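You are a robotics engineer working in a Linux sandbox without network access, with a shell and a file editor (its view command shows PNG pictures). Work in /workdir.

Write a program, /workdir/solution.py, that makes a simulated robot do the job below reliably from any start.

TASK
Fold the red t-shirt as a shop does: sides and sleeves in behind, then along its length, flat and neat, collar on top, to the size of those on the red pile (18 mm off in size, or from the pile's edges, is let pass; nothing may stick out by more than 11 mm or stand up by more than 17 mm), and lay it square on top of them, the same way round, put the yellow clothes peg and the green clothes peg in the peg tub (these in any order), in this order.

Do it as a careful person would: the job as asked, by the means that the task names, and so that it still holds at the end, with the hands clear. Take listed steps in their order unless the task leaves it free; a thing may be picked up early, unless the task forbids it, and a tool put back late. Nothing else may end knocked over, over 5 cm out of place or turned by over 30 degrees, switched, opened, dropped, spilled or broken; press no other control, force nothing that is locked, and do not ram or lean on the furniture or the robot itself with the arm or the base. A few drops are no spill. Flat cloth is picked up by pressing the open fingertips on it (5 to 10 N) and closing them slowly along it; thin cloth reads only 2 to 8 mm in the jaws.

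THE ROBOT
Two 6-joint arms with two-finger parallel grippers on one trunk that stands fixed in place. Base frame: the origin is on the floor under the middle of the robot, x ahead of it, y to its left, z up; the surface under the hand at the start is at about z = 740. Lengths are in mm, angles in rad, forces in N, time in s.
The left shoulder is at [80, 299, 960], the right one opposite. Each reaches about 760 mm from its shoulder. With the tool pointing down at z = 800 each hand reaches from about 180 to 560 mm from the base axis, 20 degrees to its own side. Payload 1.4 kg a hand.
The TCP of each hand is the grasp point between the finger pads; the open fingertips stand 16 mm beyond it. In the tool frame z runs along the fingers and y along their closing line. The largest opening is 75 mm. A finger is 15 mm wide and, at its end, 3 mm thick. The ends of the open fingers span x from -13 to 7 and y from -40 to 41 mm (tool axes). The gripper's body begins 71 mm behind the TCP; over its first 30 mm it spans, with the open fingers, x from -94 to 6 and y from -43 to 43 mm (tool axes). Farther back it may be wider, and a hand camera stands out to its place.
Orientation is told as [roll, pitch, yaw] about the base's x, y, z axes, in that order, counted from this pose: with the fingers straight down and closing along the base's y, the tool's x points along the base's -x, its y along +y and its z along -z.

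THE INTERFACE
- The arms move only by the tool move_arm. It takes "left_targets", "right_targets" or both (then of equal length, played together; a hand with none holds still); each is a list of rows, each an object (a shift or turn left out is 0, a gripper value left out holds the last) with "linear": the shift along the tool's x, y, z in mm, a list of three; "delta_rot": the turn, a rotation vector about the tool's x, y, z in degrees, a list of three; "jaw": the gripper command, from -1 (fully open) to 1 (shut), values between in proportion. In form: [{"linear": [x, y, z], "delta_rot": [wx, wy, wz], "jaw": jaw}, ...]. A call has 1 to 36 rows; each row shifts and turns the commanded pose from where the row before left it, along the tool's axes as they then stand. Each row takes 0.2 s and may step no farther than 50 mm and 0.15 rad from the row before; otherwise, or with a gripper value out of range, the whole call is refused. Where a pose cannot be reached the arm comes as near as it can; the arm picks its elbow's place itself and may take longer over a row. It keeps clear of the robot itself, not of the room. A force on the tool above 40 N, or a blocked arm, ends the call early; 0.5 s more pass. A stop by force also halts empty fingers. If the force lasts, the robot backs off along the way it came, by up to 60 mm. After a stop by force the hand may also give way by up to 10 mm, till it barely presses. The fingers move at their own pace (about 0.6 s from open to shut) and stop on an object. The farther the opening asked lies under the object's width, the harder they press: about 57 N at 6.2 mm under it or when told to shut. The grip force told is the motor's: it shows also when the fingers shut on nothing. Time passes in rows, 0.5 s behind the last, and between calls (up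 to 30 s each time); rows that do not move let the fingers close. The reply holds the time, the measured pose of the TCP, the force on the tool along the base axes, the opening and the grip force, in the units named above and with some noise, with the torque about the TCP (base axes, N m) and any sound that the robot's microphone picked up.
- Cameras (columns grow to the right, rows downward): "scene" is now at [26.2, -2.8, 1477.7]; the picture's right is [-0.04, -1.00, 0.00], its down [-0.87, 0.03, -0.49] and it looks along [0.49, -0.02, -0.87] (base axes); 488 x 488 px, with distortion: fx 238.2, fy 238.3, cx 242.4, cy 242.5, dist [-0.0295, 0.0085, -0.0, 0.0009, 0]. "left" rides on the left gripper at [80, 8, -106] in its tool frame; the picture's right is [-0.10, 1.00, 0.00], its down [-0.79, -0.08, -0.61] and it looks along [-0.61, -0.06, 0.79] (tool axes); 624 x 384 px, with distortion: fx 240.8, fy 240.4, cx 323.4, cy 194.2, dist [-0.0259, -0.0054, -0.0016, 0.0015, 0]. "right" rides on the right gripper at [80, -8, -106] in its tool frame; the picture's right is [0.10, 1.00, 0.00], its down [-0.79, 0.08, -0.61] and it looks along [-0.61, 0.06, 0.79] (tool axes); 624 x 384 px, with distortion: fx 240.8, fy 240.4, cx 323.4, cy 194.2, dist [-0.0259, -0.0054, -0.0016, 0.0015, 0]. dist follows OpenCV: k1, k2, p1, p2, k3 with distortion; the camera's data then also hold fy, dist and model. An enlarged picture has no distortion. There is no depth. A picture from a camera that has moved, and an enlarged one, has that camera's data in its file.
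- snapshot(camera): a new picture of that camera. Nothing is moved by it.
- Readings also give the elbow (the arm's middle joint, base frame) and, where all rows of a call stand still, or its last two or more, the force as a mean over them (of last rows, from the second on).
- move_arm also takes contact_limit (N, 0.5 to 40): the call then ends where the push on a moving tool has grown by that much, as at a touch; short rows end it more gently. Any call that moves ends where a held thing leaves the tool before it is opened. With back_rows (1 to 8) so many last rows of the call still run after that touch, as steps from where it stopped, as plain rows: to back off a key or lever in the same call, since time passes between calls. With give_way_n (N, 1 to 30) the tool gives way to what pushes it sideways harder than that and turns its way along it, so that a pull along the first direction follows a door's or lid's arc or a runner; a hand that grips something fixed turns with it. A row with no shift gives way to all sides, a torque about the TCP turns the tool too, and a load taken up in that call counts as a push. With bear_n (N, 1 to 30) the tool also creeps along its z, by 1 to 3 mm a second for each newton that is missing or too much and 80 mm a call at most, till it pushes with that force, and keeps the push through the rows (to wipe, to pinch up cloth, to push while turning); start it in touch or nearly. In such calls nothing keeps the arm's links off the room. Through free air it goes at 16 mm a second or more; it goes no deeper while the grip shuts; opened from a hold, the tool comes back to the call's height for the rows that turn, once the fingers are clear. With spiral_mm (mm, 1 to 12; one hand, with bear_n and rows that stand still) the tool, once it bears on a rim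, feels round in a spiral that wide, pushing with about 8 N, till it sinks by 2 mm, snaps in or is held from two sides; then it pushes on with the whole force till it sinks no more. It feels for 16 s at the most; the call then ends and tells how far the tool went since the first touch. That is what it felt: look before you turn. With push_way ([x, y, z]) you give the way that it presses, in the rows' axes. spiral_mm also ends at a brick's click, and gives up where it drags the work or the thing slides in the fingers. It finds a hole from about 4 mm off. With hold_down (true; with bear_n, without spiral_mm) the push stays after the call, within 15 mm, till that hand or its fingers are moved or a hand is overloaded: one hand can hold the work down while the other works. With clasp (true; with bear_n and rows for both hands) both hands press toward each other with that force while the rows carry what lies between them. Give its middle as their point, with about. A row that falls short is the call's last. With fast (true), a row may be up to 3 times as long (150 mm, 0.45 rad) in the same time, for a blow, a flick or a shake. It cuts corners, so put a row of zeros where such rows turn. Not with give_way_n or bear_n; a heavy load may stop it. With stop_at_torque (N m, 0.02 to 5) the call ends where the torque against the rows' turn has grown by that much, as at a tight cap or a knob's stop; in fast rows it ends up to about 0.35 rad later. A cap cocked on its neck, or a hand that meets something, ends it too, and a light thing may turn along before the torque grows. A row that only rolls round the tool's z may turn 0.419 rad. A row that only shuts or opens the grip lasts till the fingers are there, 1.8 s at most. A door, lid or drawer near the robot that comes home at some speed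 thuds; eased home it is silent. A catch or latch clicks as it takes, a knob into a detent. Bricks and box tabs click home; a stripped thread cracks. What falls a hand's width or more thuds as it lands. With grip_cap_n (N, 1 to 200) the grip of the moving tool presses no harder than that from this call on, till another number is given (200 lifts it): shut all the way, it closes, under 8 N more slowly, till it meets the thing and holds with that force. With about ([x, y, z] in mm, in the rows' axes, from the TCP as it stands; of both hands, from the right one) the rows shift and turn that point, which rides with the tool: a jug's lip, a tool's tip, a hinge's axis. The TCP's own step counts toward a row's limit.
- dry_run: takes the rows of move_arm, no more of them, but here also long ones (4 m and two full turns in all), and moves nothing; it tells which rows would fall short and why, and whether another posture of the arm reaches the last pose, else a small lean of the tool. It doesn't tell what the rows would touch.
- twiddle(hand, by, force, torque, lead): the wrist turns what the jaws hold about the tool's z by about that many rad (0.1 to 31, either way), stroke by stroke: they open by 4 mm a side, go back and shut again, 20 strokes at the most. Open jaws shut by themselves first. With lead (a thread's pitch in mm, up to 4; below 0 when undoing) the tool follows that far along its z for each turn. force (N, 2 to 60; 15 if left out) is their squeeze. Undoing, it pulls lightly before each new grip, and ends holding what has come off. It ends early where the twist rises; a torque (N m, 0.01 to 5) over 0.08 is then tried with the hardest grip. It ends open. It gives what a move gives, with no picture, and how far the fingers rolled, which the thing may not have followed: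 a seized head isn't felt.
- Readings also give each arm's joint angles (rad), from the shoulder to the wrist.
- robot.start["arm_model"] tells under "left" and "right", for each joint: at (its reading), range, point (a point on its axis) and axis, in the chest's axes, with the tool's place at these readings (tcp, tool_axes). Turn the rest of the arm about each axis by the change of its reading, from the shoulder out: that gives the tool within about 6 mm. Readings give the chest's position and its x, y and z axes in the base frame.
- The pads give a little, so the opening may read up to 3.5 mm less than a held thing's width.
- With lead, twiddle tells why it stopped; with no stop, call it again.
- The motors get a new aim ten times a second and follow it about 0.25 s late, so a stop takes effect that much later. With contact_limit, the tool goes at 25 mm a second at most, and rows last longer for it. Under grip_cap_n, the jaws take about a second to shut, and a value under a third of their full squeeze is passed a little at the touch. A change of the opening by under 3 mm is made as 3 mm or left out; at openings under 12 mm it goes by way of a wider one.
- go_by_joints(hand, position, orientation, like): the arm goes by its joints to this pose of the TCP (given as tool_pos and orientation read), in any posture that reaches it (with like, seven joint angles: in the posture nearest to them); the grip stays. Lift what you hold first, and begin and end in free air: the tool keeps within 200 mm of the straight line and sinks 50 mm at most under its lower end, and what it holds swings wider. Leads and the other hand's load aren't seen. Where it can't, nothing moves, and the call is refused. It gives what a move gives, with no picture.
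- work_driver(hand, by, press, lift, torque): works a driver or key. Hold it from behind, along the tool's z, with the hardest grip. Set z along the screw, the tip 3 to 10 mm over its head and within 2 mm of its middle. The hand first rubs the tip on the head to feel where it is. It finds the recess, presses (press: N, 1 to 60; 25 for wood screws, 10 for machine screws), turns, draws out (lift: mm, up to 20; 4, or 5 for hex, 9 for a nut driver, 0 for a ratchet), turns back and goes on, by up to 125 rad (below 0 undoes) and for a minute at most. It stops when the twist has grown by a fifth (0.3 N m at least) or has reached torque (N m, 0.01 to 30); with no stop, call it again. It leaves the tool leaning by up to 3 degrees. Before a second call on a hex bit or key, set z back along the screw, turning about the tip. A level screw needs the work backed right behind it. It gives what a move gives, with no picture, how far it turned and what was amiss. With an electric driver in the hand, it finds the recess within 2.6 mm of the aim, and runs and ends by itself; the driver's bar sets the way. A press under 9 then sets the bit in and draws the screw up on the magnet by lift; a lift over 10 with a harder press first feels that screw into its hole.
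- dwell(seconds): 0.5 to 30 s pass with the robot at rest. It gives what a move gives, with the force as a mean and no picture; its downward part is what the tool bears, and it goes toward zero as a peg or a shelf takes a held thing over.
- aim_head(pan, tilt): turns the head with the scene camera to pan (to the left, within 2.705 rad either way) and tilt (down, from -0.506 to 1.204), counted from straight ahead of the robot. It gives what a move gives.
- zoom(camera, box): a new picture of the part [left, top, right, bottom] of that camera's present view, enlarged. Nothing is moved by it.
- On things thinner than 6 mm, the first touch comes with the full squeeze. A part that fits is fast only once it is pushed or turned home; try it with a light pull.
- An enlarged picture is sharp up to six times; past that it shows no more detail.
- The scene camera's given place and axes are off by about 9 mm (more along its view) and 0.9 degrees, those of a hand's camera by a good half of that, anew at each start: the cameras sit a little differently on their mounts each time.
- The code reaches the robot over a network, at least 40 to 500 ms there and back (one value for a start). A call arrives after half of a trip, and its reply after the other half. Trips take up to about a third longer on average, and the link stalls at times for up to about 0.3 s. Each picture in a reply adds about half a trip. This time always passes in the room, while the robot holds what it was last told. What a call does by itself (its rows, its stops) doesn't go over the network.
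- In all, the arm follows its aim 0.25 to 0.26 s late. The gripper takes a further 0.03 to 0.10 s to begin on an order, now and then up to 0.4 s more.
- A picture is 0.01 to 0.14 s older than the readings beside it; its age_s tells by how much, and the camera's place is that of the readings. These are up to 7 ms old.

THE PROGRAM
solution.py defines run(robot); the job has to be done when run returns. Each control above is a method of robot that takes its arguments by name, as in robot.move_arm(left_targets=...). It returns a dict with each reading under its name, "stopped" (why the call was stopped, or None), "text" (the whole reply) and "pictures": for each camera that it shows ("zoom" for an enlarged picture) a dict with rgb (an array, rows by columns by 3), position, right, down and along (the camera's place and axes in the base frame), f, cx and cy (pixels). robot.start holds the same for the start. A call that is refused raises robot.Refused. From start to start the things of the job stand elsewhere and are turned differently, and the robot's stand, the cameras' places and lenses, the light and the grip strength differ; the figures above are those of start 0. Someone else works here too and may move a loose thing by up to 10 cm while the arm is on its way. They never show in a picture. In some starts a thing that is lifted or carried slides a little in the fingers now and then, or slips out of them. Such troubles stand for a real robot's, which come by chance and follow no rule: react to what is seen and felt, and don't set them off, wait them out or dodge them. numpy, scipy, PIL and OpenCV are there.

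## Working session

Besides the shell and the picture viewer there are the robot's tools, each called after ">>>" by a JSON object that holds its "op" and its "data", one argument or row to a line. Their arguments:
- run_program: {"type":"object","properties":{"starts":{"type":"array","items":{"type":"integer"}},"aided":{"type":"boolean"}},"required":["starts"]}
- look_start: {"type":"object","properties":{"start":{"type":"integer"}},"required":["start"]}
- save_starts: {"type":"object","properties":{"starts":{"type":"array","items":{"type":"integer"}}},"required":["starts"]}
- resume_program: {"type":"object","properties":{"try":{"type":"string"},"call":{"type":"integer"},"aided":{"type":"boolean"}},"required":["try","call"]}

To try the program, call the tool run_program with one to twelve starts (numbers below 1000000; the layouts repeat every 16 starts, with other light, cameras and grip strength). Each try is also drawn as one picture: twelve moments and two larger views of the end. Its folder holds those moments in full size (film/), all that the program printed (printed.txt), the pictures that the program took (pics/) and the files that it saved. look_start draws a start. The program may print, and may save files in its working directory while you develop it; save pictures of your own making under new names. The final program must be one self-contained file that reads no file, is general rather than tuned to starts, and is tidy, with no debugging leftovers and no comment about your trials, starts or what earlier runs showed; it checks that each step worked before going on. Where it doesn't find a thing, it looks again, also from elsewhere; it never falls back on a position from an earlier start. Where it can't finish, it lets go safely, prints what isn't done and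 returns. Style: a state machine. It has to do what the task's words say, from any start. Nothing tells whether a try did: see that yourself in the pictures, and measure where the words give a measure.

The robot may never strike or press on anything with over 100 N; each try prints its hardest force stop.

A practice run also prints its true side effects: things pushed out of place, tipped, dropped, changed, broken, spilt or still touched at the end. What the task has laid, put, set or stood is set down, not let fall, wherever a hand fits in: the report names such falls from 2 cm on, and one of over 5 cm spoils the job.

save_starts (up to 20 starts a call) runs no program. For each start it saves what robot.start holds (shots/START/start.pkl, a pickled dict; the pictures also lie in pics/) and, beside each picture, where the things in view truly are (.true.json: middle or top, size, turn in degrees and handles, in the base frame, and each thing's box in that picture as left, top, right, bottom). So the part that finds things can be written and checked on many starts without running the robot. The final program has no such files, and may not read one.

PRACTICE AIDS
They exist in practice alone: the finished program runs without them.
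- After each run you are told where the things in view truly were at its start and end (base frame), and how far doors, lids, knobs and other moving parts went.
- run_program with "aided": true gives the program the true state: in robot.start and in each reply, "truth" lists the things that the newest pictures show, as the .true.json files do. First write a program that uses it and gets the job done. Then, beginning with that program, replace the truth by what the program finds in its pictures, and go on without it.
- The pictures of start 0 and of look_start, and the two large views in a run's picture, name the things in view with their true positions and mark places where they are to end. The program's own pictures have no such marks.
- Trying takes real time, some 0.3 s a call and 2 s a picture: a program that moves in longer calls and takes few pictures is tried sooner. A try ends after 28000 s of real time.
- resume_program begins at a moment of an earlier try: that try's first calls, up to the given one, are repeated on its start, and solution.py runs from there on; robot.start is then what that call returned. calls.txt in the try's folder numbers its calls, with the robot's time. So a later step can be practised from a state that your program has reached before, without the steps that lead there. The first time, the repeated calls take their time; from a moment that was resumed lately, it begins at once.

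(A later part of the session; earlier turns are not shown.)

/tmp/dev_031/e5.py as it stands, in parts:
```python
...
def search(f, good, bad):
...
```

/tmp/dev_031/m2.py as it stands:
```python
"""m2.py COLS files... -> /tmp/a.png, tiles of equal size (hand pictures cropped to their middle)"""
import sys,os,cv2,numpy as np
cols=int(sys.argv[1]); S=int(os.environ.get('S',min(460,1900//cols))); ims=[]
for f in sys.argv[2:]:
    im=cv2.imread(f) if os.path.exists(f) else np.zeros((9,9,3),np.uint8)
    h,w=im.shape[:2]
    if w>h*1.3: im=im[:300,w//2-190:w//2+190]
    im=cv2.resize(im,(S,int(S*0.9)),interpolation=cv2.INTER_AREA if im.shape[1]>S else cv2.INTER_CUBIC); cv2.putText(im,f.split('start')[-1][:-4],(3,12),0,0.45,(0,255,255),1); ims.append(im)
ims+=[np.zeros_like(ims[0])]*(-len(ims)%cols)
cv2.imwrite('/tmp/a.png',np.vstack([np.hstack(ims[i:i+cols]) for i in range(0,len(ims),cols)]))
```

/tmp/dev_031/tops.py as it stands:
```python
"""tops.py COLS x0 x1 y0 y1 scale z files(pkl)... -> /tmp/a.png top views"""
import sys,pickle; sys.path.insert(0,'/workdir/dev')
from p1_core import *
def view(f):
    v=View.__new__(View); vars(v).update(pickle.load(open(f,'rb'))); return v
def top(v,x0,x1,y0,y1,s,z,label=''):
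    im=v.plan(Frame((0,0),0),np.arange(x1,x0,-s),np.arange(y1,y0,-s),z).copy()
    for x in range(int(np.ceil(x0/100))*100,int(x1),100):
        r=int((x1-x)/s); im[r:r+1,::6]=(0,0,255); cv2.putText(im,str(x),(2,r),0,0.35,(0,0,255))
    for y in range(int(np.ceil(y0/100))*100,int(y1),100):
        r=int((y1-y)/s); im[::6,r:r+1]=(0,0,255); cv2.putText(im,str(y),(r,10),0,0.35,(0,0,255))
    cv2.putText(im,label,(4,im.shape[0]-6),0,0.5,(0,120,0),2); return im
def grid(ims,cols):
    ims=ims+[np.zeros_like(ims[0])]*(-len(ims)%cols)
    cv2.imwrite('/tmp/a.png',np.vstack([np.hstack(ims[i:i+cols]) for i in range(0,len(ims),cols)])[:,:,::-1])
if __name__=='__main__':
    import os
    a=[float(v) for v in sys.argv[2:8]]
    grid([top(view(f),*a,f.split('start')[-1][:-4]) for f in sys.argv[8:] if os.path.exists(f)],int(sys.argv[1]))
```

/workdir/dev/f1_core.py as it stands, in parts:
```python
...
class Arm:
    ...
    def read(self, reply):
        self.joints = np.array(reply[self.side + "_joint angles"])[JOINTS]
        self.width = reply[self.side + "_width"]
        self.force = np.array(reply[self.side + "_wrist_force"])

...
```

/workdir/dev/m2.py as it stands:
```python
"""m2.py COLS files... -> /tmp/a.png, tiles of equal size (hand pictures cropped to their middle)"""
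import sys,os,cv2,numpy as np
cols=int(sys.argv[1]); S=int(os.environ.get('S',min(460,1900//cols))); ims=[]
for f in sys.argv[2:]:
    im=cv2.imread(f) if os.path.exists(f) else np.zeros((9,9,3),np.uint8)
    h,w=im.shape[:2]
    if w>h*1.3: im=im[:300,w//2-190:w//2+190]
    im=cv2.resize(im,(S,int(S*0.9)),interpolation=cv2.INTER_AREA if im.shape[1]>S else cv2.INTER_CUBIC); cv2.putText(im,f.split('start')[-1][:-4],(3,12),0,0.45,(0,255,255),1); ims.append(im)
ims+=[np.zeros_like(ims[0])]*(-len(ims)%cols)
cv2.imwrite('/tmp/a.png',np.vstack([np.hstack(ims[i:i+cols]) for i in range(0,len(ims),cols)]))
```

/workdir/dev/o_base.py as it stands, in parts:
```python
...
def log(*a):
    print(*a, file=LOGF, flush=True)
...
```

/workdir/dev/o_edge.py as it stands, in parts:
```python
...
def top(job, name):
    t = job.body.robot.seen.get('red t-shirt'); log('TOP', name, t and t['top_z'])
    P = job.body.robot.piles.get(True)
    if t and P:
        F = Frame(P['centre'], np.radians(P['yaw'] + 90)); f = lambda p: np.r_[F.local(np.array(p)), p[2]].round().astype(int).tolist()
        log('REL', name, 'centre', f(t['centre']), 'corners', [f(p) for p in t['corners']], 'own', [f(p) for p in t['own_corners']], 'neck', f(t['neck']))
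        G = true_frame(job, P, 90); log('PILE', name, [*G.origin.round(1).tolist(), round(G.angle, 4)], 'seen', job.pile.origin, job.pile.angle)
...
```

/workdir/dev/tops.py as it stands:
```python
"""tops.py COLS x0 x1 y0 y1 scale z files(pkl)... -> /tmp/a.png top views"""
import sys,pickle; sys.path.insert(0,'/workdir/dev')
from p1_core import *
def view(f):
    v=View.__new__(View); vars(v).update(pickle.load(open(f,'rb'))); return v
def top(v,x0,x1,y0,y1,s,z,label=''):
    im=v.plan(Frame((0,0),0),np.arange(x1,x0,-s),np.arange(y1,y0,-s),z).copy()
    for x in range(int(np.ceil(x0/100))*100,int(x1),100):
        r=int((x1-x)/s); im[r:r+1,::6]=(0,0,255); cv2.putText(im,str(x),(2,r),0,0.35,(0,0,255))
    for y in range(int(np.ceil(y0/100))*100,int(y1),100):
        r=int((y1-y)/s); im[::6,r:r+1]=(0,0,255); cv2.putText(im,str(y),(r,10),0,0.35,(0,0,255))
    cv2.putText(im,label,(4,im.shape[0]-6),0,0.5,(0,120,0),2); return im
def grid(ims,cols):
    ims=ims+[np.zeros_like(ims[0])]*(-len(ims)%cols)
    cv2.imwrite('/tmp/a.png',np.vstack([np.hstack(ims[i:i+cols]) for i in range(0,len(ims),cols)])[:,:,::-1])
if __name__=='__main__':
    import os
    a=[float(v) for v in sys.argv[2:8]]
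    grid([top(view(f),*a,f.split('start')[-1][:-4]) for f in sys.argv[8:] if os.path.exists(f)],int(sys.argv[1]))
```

View /tmp/a.png

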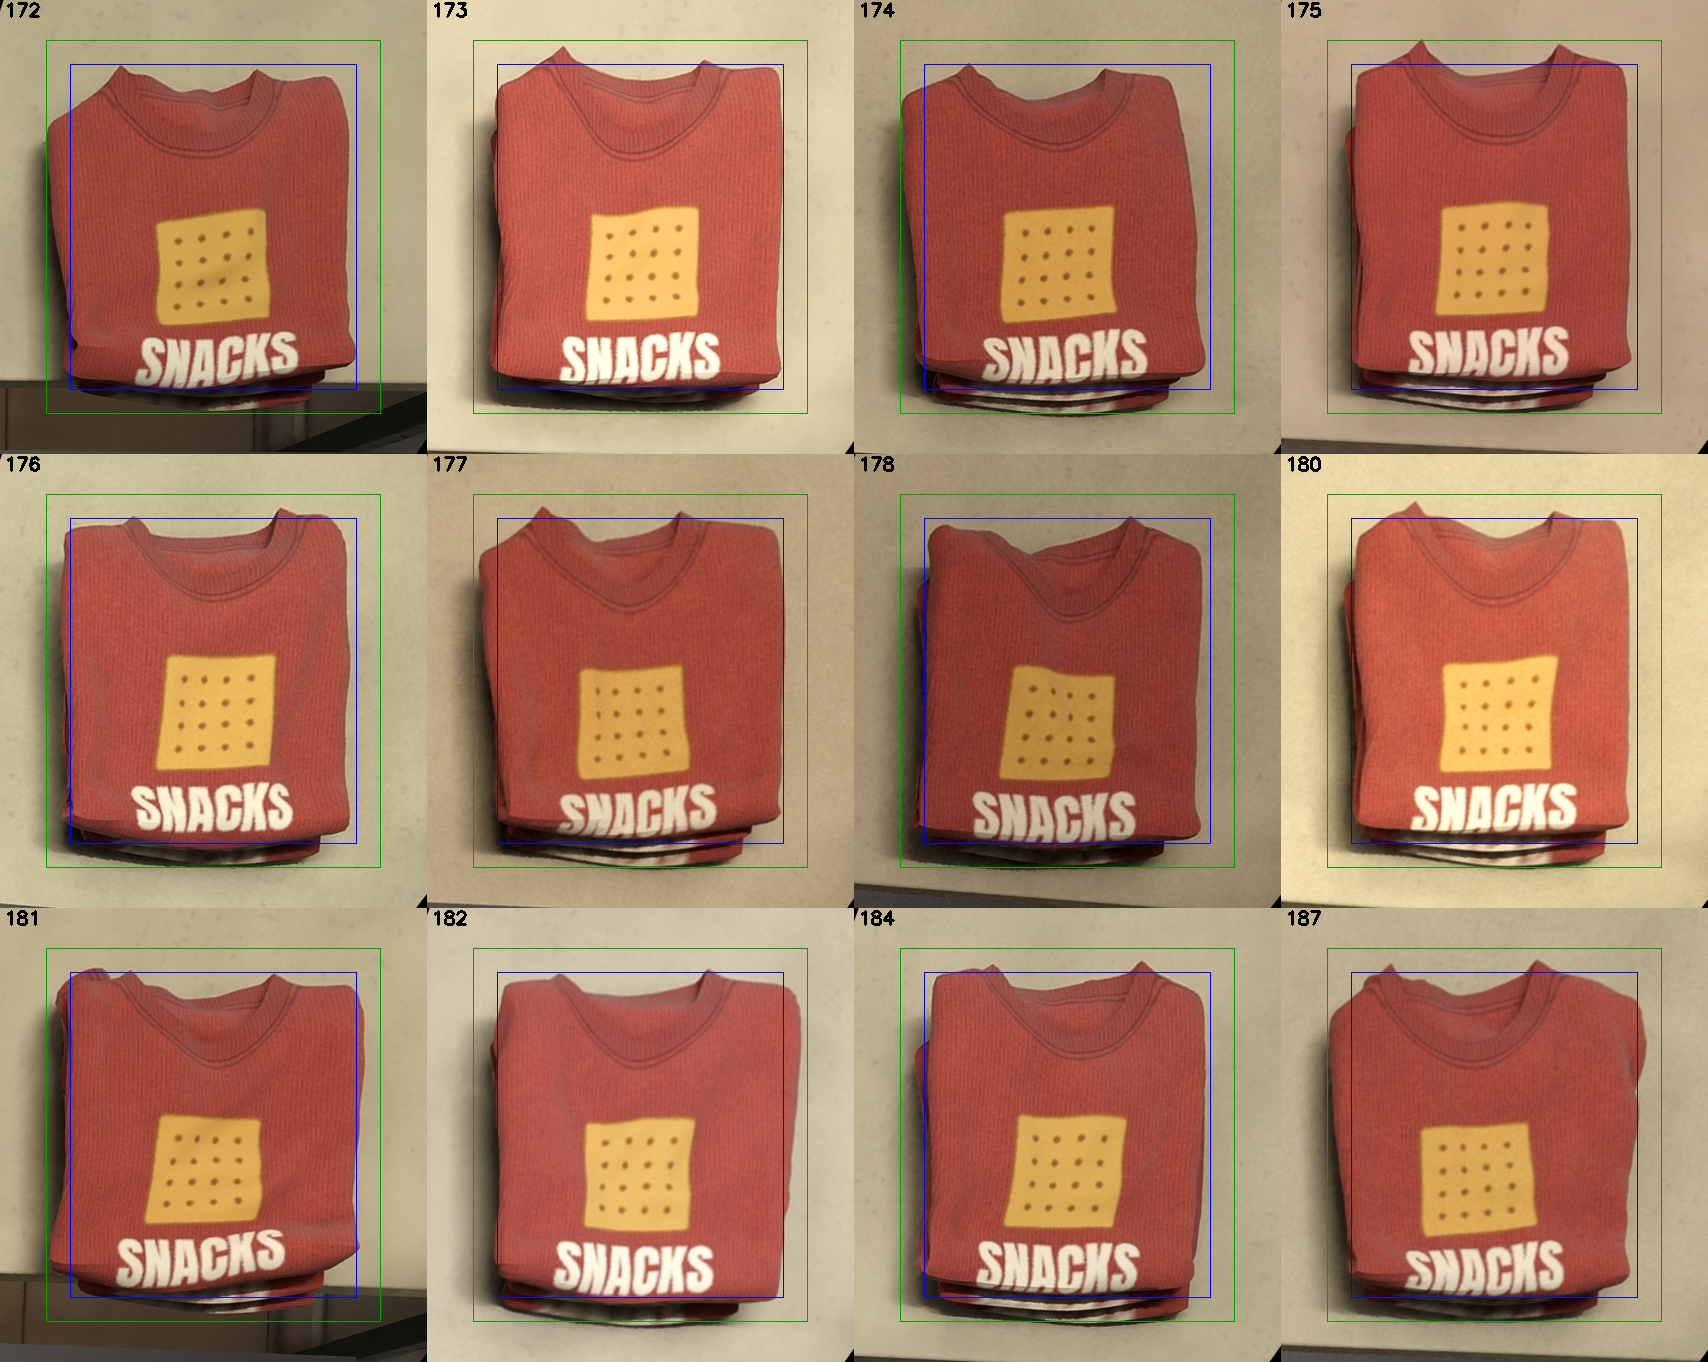

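```bash
cd /workdir; for s in 182 180 178 187 184 173; do echo == $s; sed -n '/===== return_pile/,$p' runs/043_start$s/log.txt | grep "^seen\|^shove \|^shoved" | cut -c1-190; done; cat dev/sides.py; python3 dev/sides.py 043 side1
```

```text
== 182
seen v12_pile scene [ 359.8 -330.5] 3.0 ERR [-1.8 -0.2] -0.9 [([368.0, -326.0], -86.0), ([366.0, -333.0], -89.0)]
shove [ 359.8 -330.5] 3.0 turned 274 7 7 offset -12 to [ 378.7 -433.7] 8.7
shoved [-4.1 -0.  -1.3] [-0.3  1.2  0.6] [-0.2  0.5 -0.4]
seen v13_pile scene [ 383.4 -430.2] 12.5 ERR [-1.7 -2.6] -0.4 [([391.0, -423.0], -77.0), ([389.0, -422.0], -80.0)]
shove [ 383.4 -430.2] 12.5 turned 274 7 7 offset 13 to [ 407.5 -528.7] 6.6
shoved [-4.  -0.4  0.2] [-2.3  0.4 -0.3] [ 0.1  0.2 -0.5]
seen v14_pile scene [ 405.7 -530.4] 7.0 ERR [-1.3 -6. ] 0.1 [([413.0, -520.0], -83.0), ([412.0, -520.0], -86.0)]
shove [ 405.7 -530.4] 7.0 turned 274 7 7 offset 8 to [ 422.7 -629.8] 3.4
shoved [1.  1.3 5.5] [0.6 1.7 2.2] [-0.1 -0.  -0. ]
seen v15_pile scene [ 421.5 -635.6] 2.1 ERR [ -0.9 -10.3] 0.2 [([429.0, -621.0], -88.0), ([424.0, -621.0], -91.0)]
shove [ 421.5 -635.6] 2.1 turned 274 3 3 offset 6 to [ 425.7 -672.9] 1.1
shoved [-0.2 -1.7 -0.8] [ 0.6 -0.6 -0.2] [-0.3 -0.2 -0.7]
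seen v16_pile scene [ 427.7 -683.7] 1.3 ERR [ -1.4 -10.4] 0.4 [([436.0, -669.0], -89.0), ([430.0, -671.0], -92.0)]
== 180
seen v11_pile scene [ 350.6 -353.4] 2.9 ERR [0.2 0.6] 0.1 [([357.0, -350.0], -86.0), ([358.0, -368.0], -89.0)]
shove [ 350.6 -353.4] 2.9 turned 274 7 7 offset 14 to [ 357.8 -457.2] -3.2
shoved [0.1 0.2 1.3] [ 1.5 -0.2  1.2] [-0.  -0.5 -0.4]
seen v12_pile scene [ 356.6 -458.4] -6.5 ERR [ 0.9 -4.2] 0.7 [([365.0, -450.0], -96.0), ([362.0, -459.0], -97.0)]
shove [ 356.6 -458.4] -6.5 turned 274 7 7 offset -3 to [ 353.7 -563.3] -5.1
shoved [-0.6 -0.1  0.2] [ 0.   1.3 -0.5] [ 0.  -0.2 -0.6]
seen v13_pile scene [ 357.8 -565.6] -6.6 ERR [ 0.5 -5.3] -0.4 [([369.0, -556.0], -95.0), ([365.0, -564.0], -96.0)]
shove [ 357.8 -565.6] -6.6 turned 274 7 7 offset -3 to [ 354.4 -669. ] -5.2
shoved [-1.5 -1.   1. ] [-0.3  0.6 -0.5] [-0.4 -0.2 -0.5]
seen v14_pile scene [ 352.7 -672.7] -7.5 ERR [ 1.1 -7.5] -0.2 [([366.0, -661.0], -96.0), ([363.0, -669.0], -97.0)]
shove [ 352.7 -672.7] -7.5 turned 274 4 4 offset -20 to [ 352.2 -728. ] -2.7
shoved [-1.8 -1.2  1.1] [ 0.9 -1.2  1.1] [-0.2 -0.1 -0.5]
seen v15_pile scene None  [([367.0, -721.0], -92.0), ([364.0, -726.0], -93.0)]
seen v16_pile hand [ 345.3 -737.6] -3.3 ERR [ -6.2 -12.9] -0.0 [([367.0, -721.0], -92.0), ([364.0, -726.0], -93.0)]
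== 178
seen v13_pile scene [ 344.5 -327. ] 3.3 ERR [ 1.1 -1. ] 0.6 [([344.0, -316.0], -86.0), ([346.0, -323.0], -88.0)]
shove [ 344.5 -327. ] 3.3 turned 274 7 7 offset -21 to [ 366.8 -427.1] 12.5
shoved [-4.5 -0.5 -1.5] [-1.5  0.7  0.1] [ 0.   0.4 -0.4]
seen v14_pile scene [ 370.7 -422.3] 16.3 ERR [ 1.3 -1. ] -0.5 [([372.0, -411.0], -72.0), ([373.0, -410.0], -75.0)]
shove [ 370.7 -422.3] 16.3 turned 274 7 7 offset 5 to [ 405.5 -518.7] 14.3
shoved [ 2.1  1.3 -0.8] [ 0.5  0.8 -0.8] [ 0.1 -0.4 -0.2]
seen v15_pile scene [ 402.2 -515.9] 11.4 ERR [ 0.9 -0.7] -1.4 [([406.0, -504.0], -76.0), ([407.0, -502.0], -79.0)]
shove [ 402.2 -515.9] 11.4 turned 274 7 7 offset 5 to [ 427.6 -609.5] 9.3
shoved [ 0.3  0.5 -0.1] [0.  1.1 0.5] [-0.  -0.4  0.1]
seen v16_pile scene [ 422. -607.] 6.5 ERR [ 0.8 -0.3] -1.2 [([428.0, -595.0], -81.0), ([430.0, -593.0], -84.0)]
shove [ 422. -607.] 6.5 turned 274 6 6 offset 6 to [ 438.8 -692. ] 4.1
shoved [ 0.8 -0.4 -0.5] [-0.7  0.3  0.3] [-0.3 -0.7 -0.2]
seen v17_pile scene [ 433.1 -689. ] 0.8 ERR [-0.2  0.2] -2.0 [([442.0, -677.0], -86.0), ([441.0, -679.0], -89.0)]
== 187
seen v13_pile scene [ 346.4 -324. ] 2.5 ERR [0.2 0. ] 0.1 [([344.0, -325.0], -88.0), ([344.0, -335.0], -90.0)]
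shove [ 346.4 -324. ] 2.5 turned 274 7 7 offset -25 to [ 369.1 -425.4] 13.7
shoved [-5.9 -1.2  1.1] [-1.8  0.8  0.7] [-0.1  0.7 -0.3]
seen v14_pile scene [ 371.3 -423.3] 15.6 ERR [ 1.  -0.8] -0.9 [([367.0, -424.0], -74.0), ([368.0, -420.0], -77.0)]
shove [ 371.3 -423.3] 15.6 turned 274 7 7 offset -20 to [ 415.  -516.8] 24.5
shoved [ 0.1 -1.2  2. ] [-0.8  0.9  0.2] [-0.5 -0.3 -0.3]
seen v15_pile scene [ 418.5 -516.6] 24.9 ERR [ 1.3 -0.9] -1.5 [([413.0, -518.0], -64.0), ([413.0, -520.0], -67.0)]
shove [ 418.5 -516.6] 24.9 turned 274 7 7 offset 13 to [ 462.6 -603.5] 19.3
shoved [ 4.3 -1.6  1.5] [1.1 0.7 0. ] [-0.2 -0.6 -0. ]
seen v16_pile scene [ 454.5 -609.5] 11.9 ERR [ 0.7 -0.6] -0.6 [([449.0, -611.0], -78.0), ([451.0, -605.0], -80.0)]
shove [ 454.5 -609.5] 11.9 turned 274 4 4 offset -7 to [ 470. -658.] 13.4
shoved [-0.1 -0.5  1.7] [-2.3  1.4 -0.2] [-0.3 -0.2 -0.1]
seen v17_pile scene [ 470.5 -658.9] 13.8 ERR [0.4 0. ] -0.7 [([465.0, -661.0], -76.0), ([466.0, -655.0], -78.0)]
== 184
seen v12_pile scene [ 352.5 -316.2] 3.3 ERR [ 4.6 -0.2] -1.2 [([349.0, -318.0], -86.0), ([353.0, -340.0], -89.0)]
shove [ 352.5 -316.2] 3.3 turned 274 7 7 offset 2 to [ 361.3 -417.3] 2.3
shoved [-1.9 -1.8 -1.4] [ 0.7 -0.5 -0.4] [-0.2  0.2 -0.4]
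seen v13_pile scene [ 355.4 -418.3] -2.3 ERR [ 4.6 -4.9] -1.9 [([351.0, -415.0], -91.0), ([350.0, -419.0], -91.0)]
== 173
seen v13_pile scene [ 346.9 -326.7] 0.9 ERR [ 0.2 -0.4] -1.0 [([353.0, -324.0], -88.0), ([359.0, -349.0], -91.0)]
shove [ 346.9 -326.7] 0.9 turned 274 7 7 offset -13 to [ 361.9 -425.5] 6.8
shoved [-4.7 -0.9 -0.1] [-1.4  0.4  0.1] [-0.   0.8 -0.4]
seen v14_pile scene [ 365.4 -424.6] 8.3 ERR [ 1.1 -4.5] -1.6 [([370.0, -418.0], -80.0), ([378.0, -416.0], -84.0)]
shove [ 365.4 -424.6] 8.3 turned 274 7 7 offset 16 to [ 382.1 -526.9] 1.1
shoved [-3.7 -1.2  0.3] [-2.2 -0.8  0. ] [-0.   0.3 -0.3]
seen v15_pile scene [ 379.9 -526.5] -0.9 ERR [ 0.5 -4.1] -1.8 [([386.0, -520.0], -89.0), ([390.0, -525.0], -94.0)]
shove [ 379.9 -526.5] -0.9 turned 274 5 5 offset 10 to [ 383.7 -601.1] -4.0
shoved [-1.  -1.5 -0. ] [ 0.5 -0.1  0.4] [ 0.1 -0.  -0.2]
seen v16_pile scene [ 381.7 -601.3] -4.3 ERR [ 0.7 -3.8] -1.2 [([388.0, -595.0], -93.0), ([392.0, -602.0], -97.0)]
"""sides.py RUN NAME: side views, rectified onto the pile's middle plane"""
import sys,re,glob,os; sys.path.insert(0,'/workdir/dev')
from tops import *
ims=[]
for d in sorted(glob.glob(f'/workdir/runs/{sys.argv[1]}*'),key=lambda d:int(re.findall(r'\d+',d)[-1])):
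    f=f'{d}/{sys.argv[2]}.pkl'
    if not os.path.exists(f): continue
    p=pickle.load(open(f'{d}/state_check_shirt.pkl','rb'))['job']['pile'][1]; F=Frame(p['origin'],p['angle']); v=view(f); s=0.6
    us,zs=np.arange(190,-190,-s),np.arange(850,715,-s); U,Z=np.meshgrid(us,zs)
    P=np.dstack([F.world(np.stack([U,0*U+float(os.environ.get('V',40))],-1)),Z]); px=v.project(P).astype(np.float32)
    im=cv2.remap(v.rgb,px[...,0],px[...,1],cv2.INTER_CUBIC)
    for z in (781,802,819): im[int((850-z)/s),::6]=(0,0,255)
    cv2.putText(im,d.split('start')[-1]+f' cam z {v.place[2]:.0f}',(4,16),0,0.6,(0,0,0),2); ims.append(im)
grid(ims,3)
```

View /tmp/a.png

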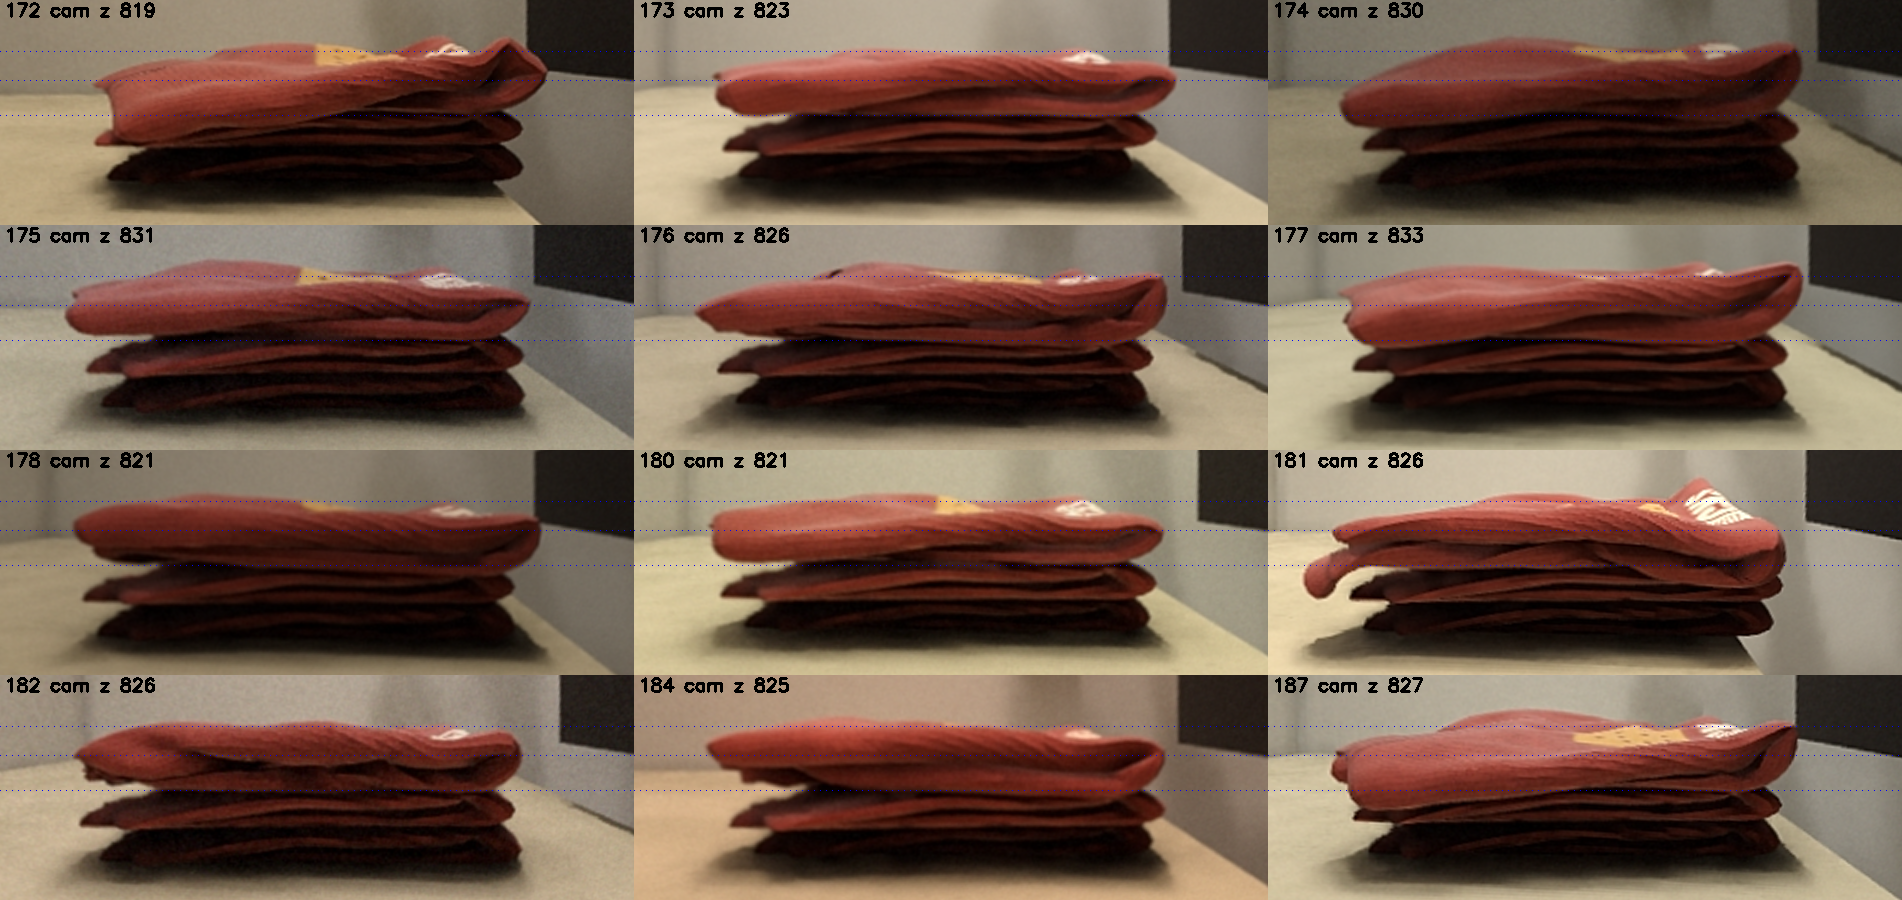

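```bash
cd /workdir; ls runs/043_start181/*.jpg | tr '\n' ' '; sed -n '/===== take_shirt/,/===== check_shirt/p' runs/043_start181/log.txt | grep -v "snapshot\|zoom" | cut -c1-200; S=470 python3 dev/m2.py 4 runs/043_start181/v*strip.jpg runs/043_start181/c2.jpg runs/043_start181/c3.jpg runs/043_start181/v*_load.jpg runs/043_start172/v*strip.jpg runs/043_start172/c2.jpg runs/043_start172/c3.jpg runs/043_start172/v*_load.jpg runs/043_start173/v*strip.jpg runs/043_start173/c2.jpg runs/043_start173/c3.jpg runs/043_start173/v*_load.jpg
```

```text
runs/043_start181/aboveL.jpg runs/043_start181/aboveR.jpg runs/043_start181/c2.jpg runs/043_start181/c3.jpg runs/043_start181/close.jpg runs/043_start181/side1.jpg runs/043_start181/v01_spread_shirt.jpg runs/043_start181/v02_pile.jpg runs/043_start181/v03_tub.jpg runs/043_start181/v04_green_peg.jpg runs/043_start181/v05_yellow_peg.jpg runs/043_start181/v06_green_peg.jpg runs/043_start181/v07_green_peg.jpg runs/043_start181/v08_strip.jpg runs/043_start181/v09_pile.jpg runs/043_start181/v10_pile.jpg runs/043_start181/v11_shirts_print.jpg runs/043_start181/v12_load.jpg runs/043_start181/v13_pile.jpg runs/043_start181/v14_pile.jpg runs/043_start181/v15_pile.jpg runs/043_start181/v16_pile.jpg runs/043_start181/v17_pile.jpg ===== take_shirt 106 124.7 wall 28574
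  #108 t=127.9 move_arm 9  l:w32.0 F[-1.0, 0.6, -0.3] r:w74.9 F[0.6, -0.8, -0.2]  
shirt again [0.1 0.3] -0.039808838568710876 1.0
  #111 t=132.7 move_arm 14  l:w38.0 F[-0.9, 0.3, -1.3]  
pinch left [ 299.1 -182.7  744.2] [-24.8  14.3]
  #113 t=136.9 move_arm 16  l:w2.9 F[-1.4, 0.5, 8.7]  
closed left [-2.1  0.3  1. ] 2.9 [-1.4  0.5  8.7]
  #115 t=139.0 move_arm 5  l:w2.9 F[0.4, 0.2, -0.4]  
  #117 t=142.3 move_arm 12  l:w2.6 F[1.8, -1.3, -0.8]  
  #119 t=144.3 move_arm 5  l:w2.6 F[1.1, -1.2, 0.3]  
  #121 t=148.3 move_arm 15  r:w74.9 F[-0.4, -0.5, 0.8]  
upper [ 241.1 -182.6  772.5] [ 670.9 -194.9] [ 662.4 -163.2] 3.900805882642504 1.0
  #124 t=151.1 move_arm 7  r:w38.0 F[-1.3, -0.9, -0.5]  
pinch right [ 662.4 -163.2  746.2] [10.1 31.5]
  #126 t=155.5 move_arm 17  r:w2.6 F[2.0, -0.3, 9.1]  
closed right [-4.6 -1.3 -2.7] 2.6 [ 2.  -0.3  9.1]
  #128 t=157.8 move_arm 6  r:w2.6 F[-0.7, -0.6, -0.6]  
===== fold_sides 128 157.8 wall 28858
  #130 t=163.4 move_arm 22  l:w2.6 F[1.2, 0.0, -0.5] r:w2.6 F[-1.8, 0.1, 1.1]  
left at [ 256.6   24.9 1140.1] err [ 4.8 -1.3 -0.3] w 2.6 tool z [ 19.8 -66.4 -72.1]
right at [ 690.3    0.6 1170.2] err [-6.5  0.1 -1.4] w 2.6 tool z [93.4 34.6 -8.4]
  #132 t=170.0 move_arm 26  l:w2.6 F[1.8, -2.3, -0.8] r:w2.6 F[-1.6, 0.1, -1.3]  
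left at [ 242.  -230.9  955.7] err [ 5.8  4.4 -9.3] w 2.6 tool z [ 18.7 -79.7 -57.4]
right at [ 674.9 -259.8  953.8] err [ -7.5   1.2 -11.2] w 2.6 tool z [ 66.7   6.3 -74.3]
  #134 t=175.0 move_arm 19  l:w2.6 F[1.5, -0.5, 0.9] r:w2.6 F[2.2, 2.5, 0.1]  
left at [260.3 -13.9 755.5] err [ 6.6 -5.   2.4] w 2.6 tool z [-38.4 -26.4 -88.5]
right at [688.1 -34.7 755.2] err [-2.8 -0.5  2.1] w 2.6 tool z [ 75.7   5.6 -65.1]
  #135 t=176.1 move_arm 1  l:w21.6 F[0.1, -0.8, 0.1] r:w21.6 F[-0.4, 0.0, 2.0]  
  #137 t=178.5 move_arm 7  l:w21.6 F[0.5, -1.4, 0.0] r:w21.6 F[1.6, 0.8, 1.2]  
  #139 t=184.1 move_arm 23  l:w21.6 F[-0.2, 0.5, 0.5] r:w21.6 F[0.2, -0.7, 0.7]  
prints [array([336.8,   1.5])]
seen v08_strip scene [ 241.  -109.8] -2.7 top_z 763.0 neck [473, 10, 742] own [[-7, 74, 735], [3, -55, 727], [369, 57, 741], [372, -43, 746]]
strip widths [220.8 203.3] length 490.7457918644496 490.7457918644496 edges [ 105.5 -108.4]
===== fetch_pile 140 184.1 wall 29154
  #142 t=186.2 move_arm 3  l:w21.6 F[0.0, -0.1, 0.0] r:w21.6 F[-0.3, 0.7, -1.1]  
pile share 0.99
seen v09_pile scene [ 470.6 -689.4] -20.5 ERR [ 0.5 -0.1] -0.3 [([457.0, -684.0], -110.0), ([452.0, -689.0], -113.0)]
pile off [ 101.  -336.5] -23.350563873670698
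  #145 t=189.9 move_arm 11  r:w70.2 F[-4.2, 2.7, -1.6]  
  #147 t=192.4 move_arm 8  r:w69.9 F[-1.8, 2.0, 14.3]  
pressed [-6.3  7.2 -1.1] [-1.8  2.  14.3]
  #149 t=198.6 move_arm 26  r:w70.2 F[1.7, -4.0, 13.4]  
drag miss [-3.9  2.8] 5.0 [ 1.7 -4.  13.4]
drag end [-3.9  2.8] [ 1.7 -4.  13.4]
  #151 t=201.0 move_arm 7  r:w70.2 F[-0.8, -0.1, -0.8]  
  #153 t=203.7 move_arm 9  l:w21.6 F[-0.6, 0.3, -0.2] r:w70.2 F[-1.9, 1.2, -1.0]  
pile share 0.98
seen v10_pile scene [ 351.6 -366.6] 2.0 ERR [0.6 0.2] 0.2 [([337.0, -362.0], -88.0), ([339.0, -376.0], -91.0)]
pile off [-1.8 -8.2] -0.8214711569709479
===== take_middle 154 203.7 wall 29194
  #156 t=210.2 move_arm 25  l:w21.6 F[-3.9, 3.2, -1.8] r:w70.2 F[-1.1, -0.1, -0.6]  
  #158 t=211.9 move_arm 4  l:w65.5 F[4.1, -3.2, -0.8] r:w66.0 F[-1.4, 0.1, -0.7]  
pinch left [491.2 -63.9 747.5] [-92.7  28.6]
pinch right [ 485.7 -181.7  747.5] [87.3 28.6]
  #160 t=216.2 move_arm 16  l:w7.8 F[0.3, -1.1, 11.1] r:w6.0 F[-1.4, 0.2, 10.4]  
closed left [-0.3  0.6  0.2] 7.8 [ 0.3 -1.1 11.1]
closed right [0.1 0.2 0.7] 6.0 [-1.4  0.2 10.4]
  #162 t=218.1 move_arm 5  l:w7.8 F[2.2, -1.3, -0.5] r:w5.7 F[0.7, 0.0, 0.0]  
grip widths [7.8, 5.7]
  #163 t=219.5 move_arm 1  l:w65.5 F[2.6, -2.2, -0.4] r:w66.0 F[1.4, 0.8, -0.7]  
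  #165 t=221.0 move_arm 3  l:w65.5 F[0.6, -1.1, 0.2] r:w66.0 F[-0.3, 0.1, 0.4]  
pinch left [491.2 -63.9 747.5] [-92.7  28.6]
pinch right [ 485.7 -181.7  747.5] [87.3 28.6]
  #167 t=225.3 move_arm 16  l:w6.5 F[-4.1, 1.8, 11.9] r:w7.8 F[-2.6, -0.3, 11.5]  
closed left [-1.4  2.6 -1.4] 6.5 [-4.1  1.8 11.9]
closed right [ 0.5 -1.1  0.4] 7.8 [-2.6 -0.3 11.5]
  #169 t=227.5 move_arm 6  l:w6.5 F[-1.8, 0.6, 0.0] r:w7.5 F[2.2, -0.4, 0.0]  
grip widths [6.5, 7.5]
===== lay_on_pile 169 227.5 wall 29409
  #171 t=231.7 move_arm 16  l:w6.5 F[-0.1, -1.4, -0.1] r:w7.5 F[-0.6, 1.0, 0.4]  
left at [289.3 -57.5 872. ] err [-2.1 -6.1  2. ] w 6.5 tool z [ 20.5 -63.  -74.9]
right at [ 279.9 -171.8  868.9] err [-5.6  3.6 -1.1] w 7.5 tool z [ 25.6  60.5 -75.4]
  #173 t=235.4 move_arm 13  l:w6.5 F[0.5, -2.6, -0.4] r:w7.5 F[-0.2, 1.6, -0.8]  
left at [ 399.5  -62.7 1021.3] err [-1.7 -6.2  0.4] w 6.5 tool z [ 11.5 -73.3 -67. ]
right at [ 390.5 -175.  1017.5] err [-4.9  5.6 -3.6] w 7.5 tool z [ 17.   71.7 -67.6]
c2 truth top 1064.0 neck [376.0, -114.0, 833.0] own [[385, -59, 809], [383, -163, 826], [369, -81, 921], [388, -144, 925]]
  #176 t=240.7 move_arm 19  l:w6.5 F[0.3, -1.8, -0.5] r:w7.5 F[-1.2, 2.3, -1.6]  
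left at [ 493.3 -292.5  995.6] err [ -5.5  -3.9 -14.2] w 6.5 tool z [ 38.1 -86.3 -33.1]
right at [ 495.8 -400.8 1000.4] err [-11.   11.8  -9.5] w 7.5 tool z [ 37.1  59.7 -71.2]
c3 truth top 1041.0 neck [471.0, -352.0, 818.0] own [[500, -317, 789], [495, -396, 807], [461, -316, 899], [501, -368, 903]]
  #179 t=249.3 move_arm 34  l:w6.5 F[1.2, 3.5, 1.6] r:w7.3 F[-0.8, -0.8, 3.9]  
left at [ 287.5 -303.2  799.8] err [ 9.1 -0.   8.8] w 6.5 tool z [ 37.4 -50.2 -78. ]
right at [ 290.5 -422.3  793. ] err [4.1 4.7 1.9] w 7.3 tool z [ 34.5  23.2 -90.9]
  #181 t=253.2 move_arm 14  l:w30.4 F[0.2, 0.3, 0.7] r:w30.4 F[1.0, -0.4, 1.5]  
===== check_shirt 181 253.2 wall 29792
```

View /tmp/a.png

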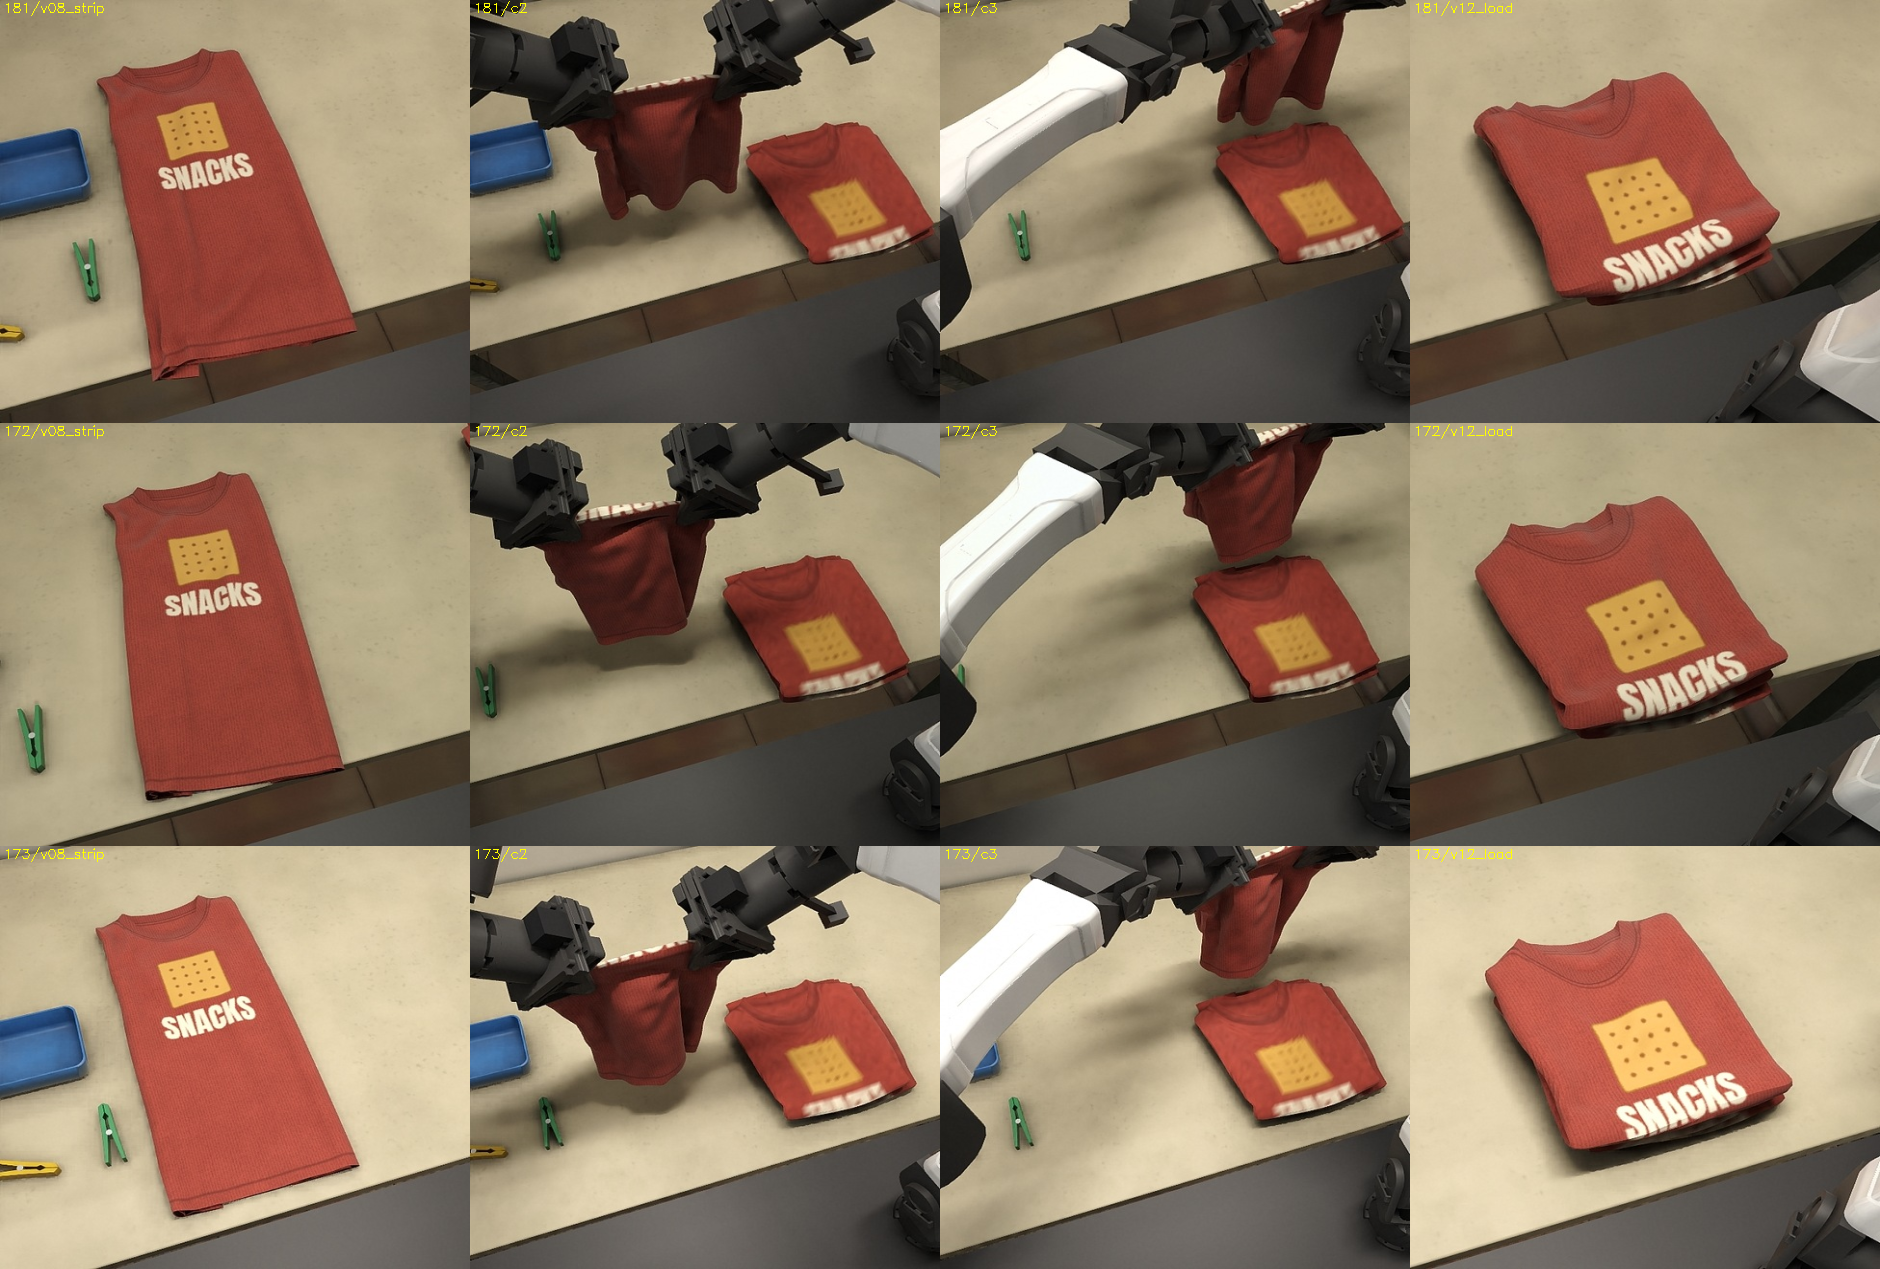

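```bash
cd /workdir; python3 - <<'E'
import glob,re,ast,numpy as np
rows=[]
for d in glob.glob('runs/03[2-9]_*')+glob.glob('runs/04[013]_*'):
    try: t=open(d+'/log.txt').read()
    except: continue
    m=re.search(r'seen v\d+_strip scene \[(.*?)\] (\S+) top_z (\S+) neck \S+ \S+ \S+ own (.*)',t); w=re.search(r'strip widths \[(.*?)\]',t)
    if not m: continue
    S=int(d.split('start')[-1]); own=ast.literal_eval(m[4]); top=re.search(r'TOP laid (\S+)',t); r=re.search(r'REL laid centre .* own (\[\[.*?\]\])',t)
    rows.append((S%16,d[5:8],S,m[1].split(),m[2],own[:2],w[1].split(),top and top[1],r and ast.literal_eval(r[1])[:2]))
for r in sorted(rows):
    if r[0] in (5,12) or r[1] in ('043',): print(*r)
E
grep -h "c3 truth" runs/043*/log.txt
```

```text
0 043 176 ['213.3', '-86.4'] -0.9 [[-3, 59, 742], [1, -35, 741]] ['212.8', '207.4'] 820.0 [[100, 50, 789], [94, -40, 789]]
1 043 177 ['209.', '-90.9'] -0.5 [[-3, 55, 750], [1, -35, 741]] ['209.', '206.5'] 817.0 [[92, 43, 789], [121, -46, 790]]
2 043 178 ['217.9', '-93.4'] 0.4 [[0, 40, 742], [0, -36, 741]] ['211.5', '200.1'] 818.0 [[81, 42, 785], [111, -22, 787]]
4 043 180 ['203.6', '-125.7'] 1.1 [[0, 38, 742], [0, -22, 741]] ['196.6', '190.6'] 816.0 [[95, 15, 785], [113, -35, 791]]
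5 032 37 ['250.6', '-115.1'] -2.0 [[-12, 73, 738], [9, -87, 741]] ['223.4', '210.1'] None None
5 033 53 ['242.', '-109.4'] -3.4 [[-7, 63, 733], [9, -27, 732]] ['209.7', '195.5'] None None
5 034 69 ['254.4', '-114.2'] -1.1 [[-8, 83, 732], [1, -53, 739]] ['219.3', '224.5'] 817.0 [[102, 94, 790], [85, -53, 792]]
5 036 85 ['235.6', '-111.6'] -1.9 [[8, 60, 739], [17, -23, 737]] ['206.9', '193.9'] 819.0 [[114, 48, 796], [102, -32, 792]]
5 039 133 ['244.6', '-103.6'] -1.3 [[-7, 62, 738], [6, -55, 733]] ['205.6', '175.9'] 822.0 [[126, 99, 791], [114, -38, 788]]
5 040 149 ['244.9', '-117.1'] -2.3 [[-4, 62, 737], [8, -57, 732]] ['229.8', '215.2'] 816.0 [[85, 65, 790], [69, -62, 802]]
5 041 149 ['244.', '-106.'] -3.3 [[-7, 71, 738], [5, -51, 722]] ['222.', '197.7'] 813.0 [[98, 49, 789], [96, -55, 790]]
5 043 181 ['241.', '-109.8'] -2.7 [[-7, 74, 735], [3, -55, 727]] ['220.8', '203.3'] 830.0 [[134, 86, 782], [102, -81, 788]]
6 043 182 ['208.6', '-90.8'] -0.1 [[1, 56, 742], [6, -36, 741]] ['214.4', '214.6'] 816.0 [[101, 39, 783], [94, -47, 796]]
8 043 184 ['213.6', '-87.4'] 0.6 [[-1, 44, 742], [-1, -32, 741]] ['201.3', '192.4'] 818.0 [[105, 55, 783], [124, -30, 789]]
11 043 187 ['211.6', '-88.'] -0.4 [[-5, 46, 742], [2, -34, 741]] ['207.4', '204.3'] 819.0 [[117, 48, 790], [96, -34, 792]]
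12 032 44 ['250.6', '-73.2'] -5.3 [[-2, 47, 742], [4, -32, 742]] ['209.6', '213.3'] None None
12 033 60 ['253.6', '-72.6'] -3.5 [[0, 58, 742], [-2, -24, 741]] ['199.', '186.8'] None None
12 034 76 ['258.8', '-72.4'] -4.5 [[0, 45, 742], [2, -31, 742]] ['203.5', '210.3'] 822.0 [[105, 23, 792], [102, -48, 790]]
12 036 92 ['246.5', '-74.9'] -3.5 [[2, 37, 742], [-2, -19, 741]] ['200.1', '181.5'] 821.0 [[99, 25, 790], [110, -41, 786]]
12 039 140 ['247.5', '-73.1'] -4.1 [[0, 44, 742], [0, -22, 741]] ['198.7', '183.8'] 818.0 [[104, 38, 794], [106, -29, 790]]
12 043 172 ['254.9', '-70.7'] -4.3 [[0, 56, 742], [-1, -36, 741]] ['211.', '198.9'] 822.0 [[103, 19, 785], [99, -45, 787]]
13 043 173 ['216.4', '-85.9'] 0.2 [[-2, 54, 742], [-1, -38, 741]] ['213.9', '201.8'] 812.0 [[107, 34, 784], [108, -55, 789]]
14 043 174 ['212.5', '-90.'] 0.2 [[-1, 66, 742], [-2, -35, 741]] ['206.5', '201.1'] 818.0 [[93, 44, 785], [102, -22, 794]]
15 043 175 ['214.9', '-86.3'] -0.0 [[-4, 42, 742], [0, -36, 741]] ['203.4', '200.'] 819.0 [[81, 29, 783], [112, -22, 791]]
c3 truth top 1044.0 neck [501.0, -312.0, 826.0] own [[450, -316, 805], [489, -340, 820], [470, -305, 887], [520, -343, 904]]
c3 truth top 1053.0 neck [482.0, -292.0, 837.0] own [[474, -288, 821], [509, -315, 820], [502, -279, 914], [524, -322, 910]]
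c3 truth top 1054.0 neck [501.0, -321.0, 830.0] own [[463, -303, 815], [501, -325, 818], [489, -292, 897], [530, -323, 911]]
c3 truth top 1056.0 neck [480.0, -303.0, 831.0] own [[437, -286, 827], [483, -305, 826], [474, -282, 908], [524, -326, 903]]
c3 truth top 1054.0 neck [513.0, -297.0, 821.0] own [[481, -271, 820], [510, -312, 822], [466, -272, 891], [508, -303, 895]]
c3 truth top 1047.0 neck [473.0, -315.0, 833.0] own [[450, -287, 809], [509, -333, 808], [462, -303, 883], [517, -336, 908]]
c3 truth top 1052.0 neck [485.0, -301.0, 826.0] own [[442, -272, 821], [495, -308, 817], [462, -273, 898], [517, -321, 901]]
c3 truth top 1048.0 neck [481.0, -330.0, 837.0] own [[456, -338, 811], [505, -347, 812], [510, -291, 897], [523, -347, 909]]
c3 truth top 1041.0 neck [471.0, -352.0, 818.0] own [[500, -317, 789], [495, -396, 807], [461, -316, 899], [501, -368, 903]]
c3 truth top 1052.0 neck [516.0, -286.0, 833.0] own [[481, -282, 812], [501, -331, 824], [481, -289, 888], [516, -331, 905]]
c3 truth top 1048.0 neck [497.0, -305.0, 827.0] own [[461, -287, 804], [491, -307, 810], [483, -277, 899], [514, -318, 916]]
c3 truth top 1050.0 neck [474.0, -305.0, 824.0] own [[457, -293, 803], [488, -338, 817], [460, -296, 880], [508, -345, 908]]
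```

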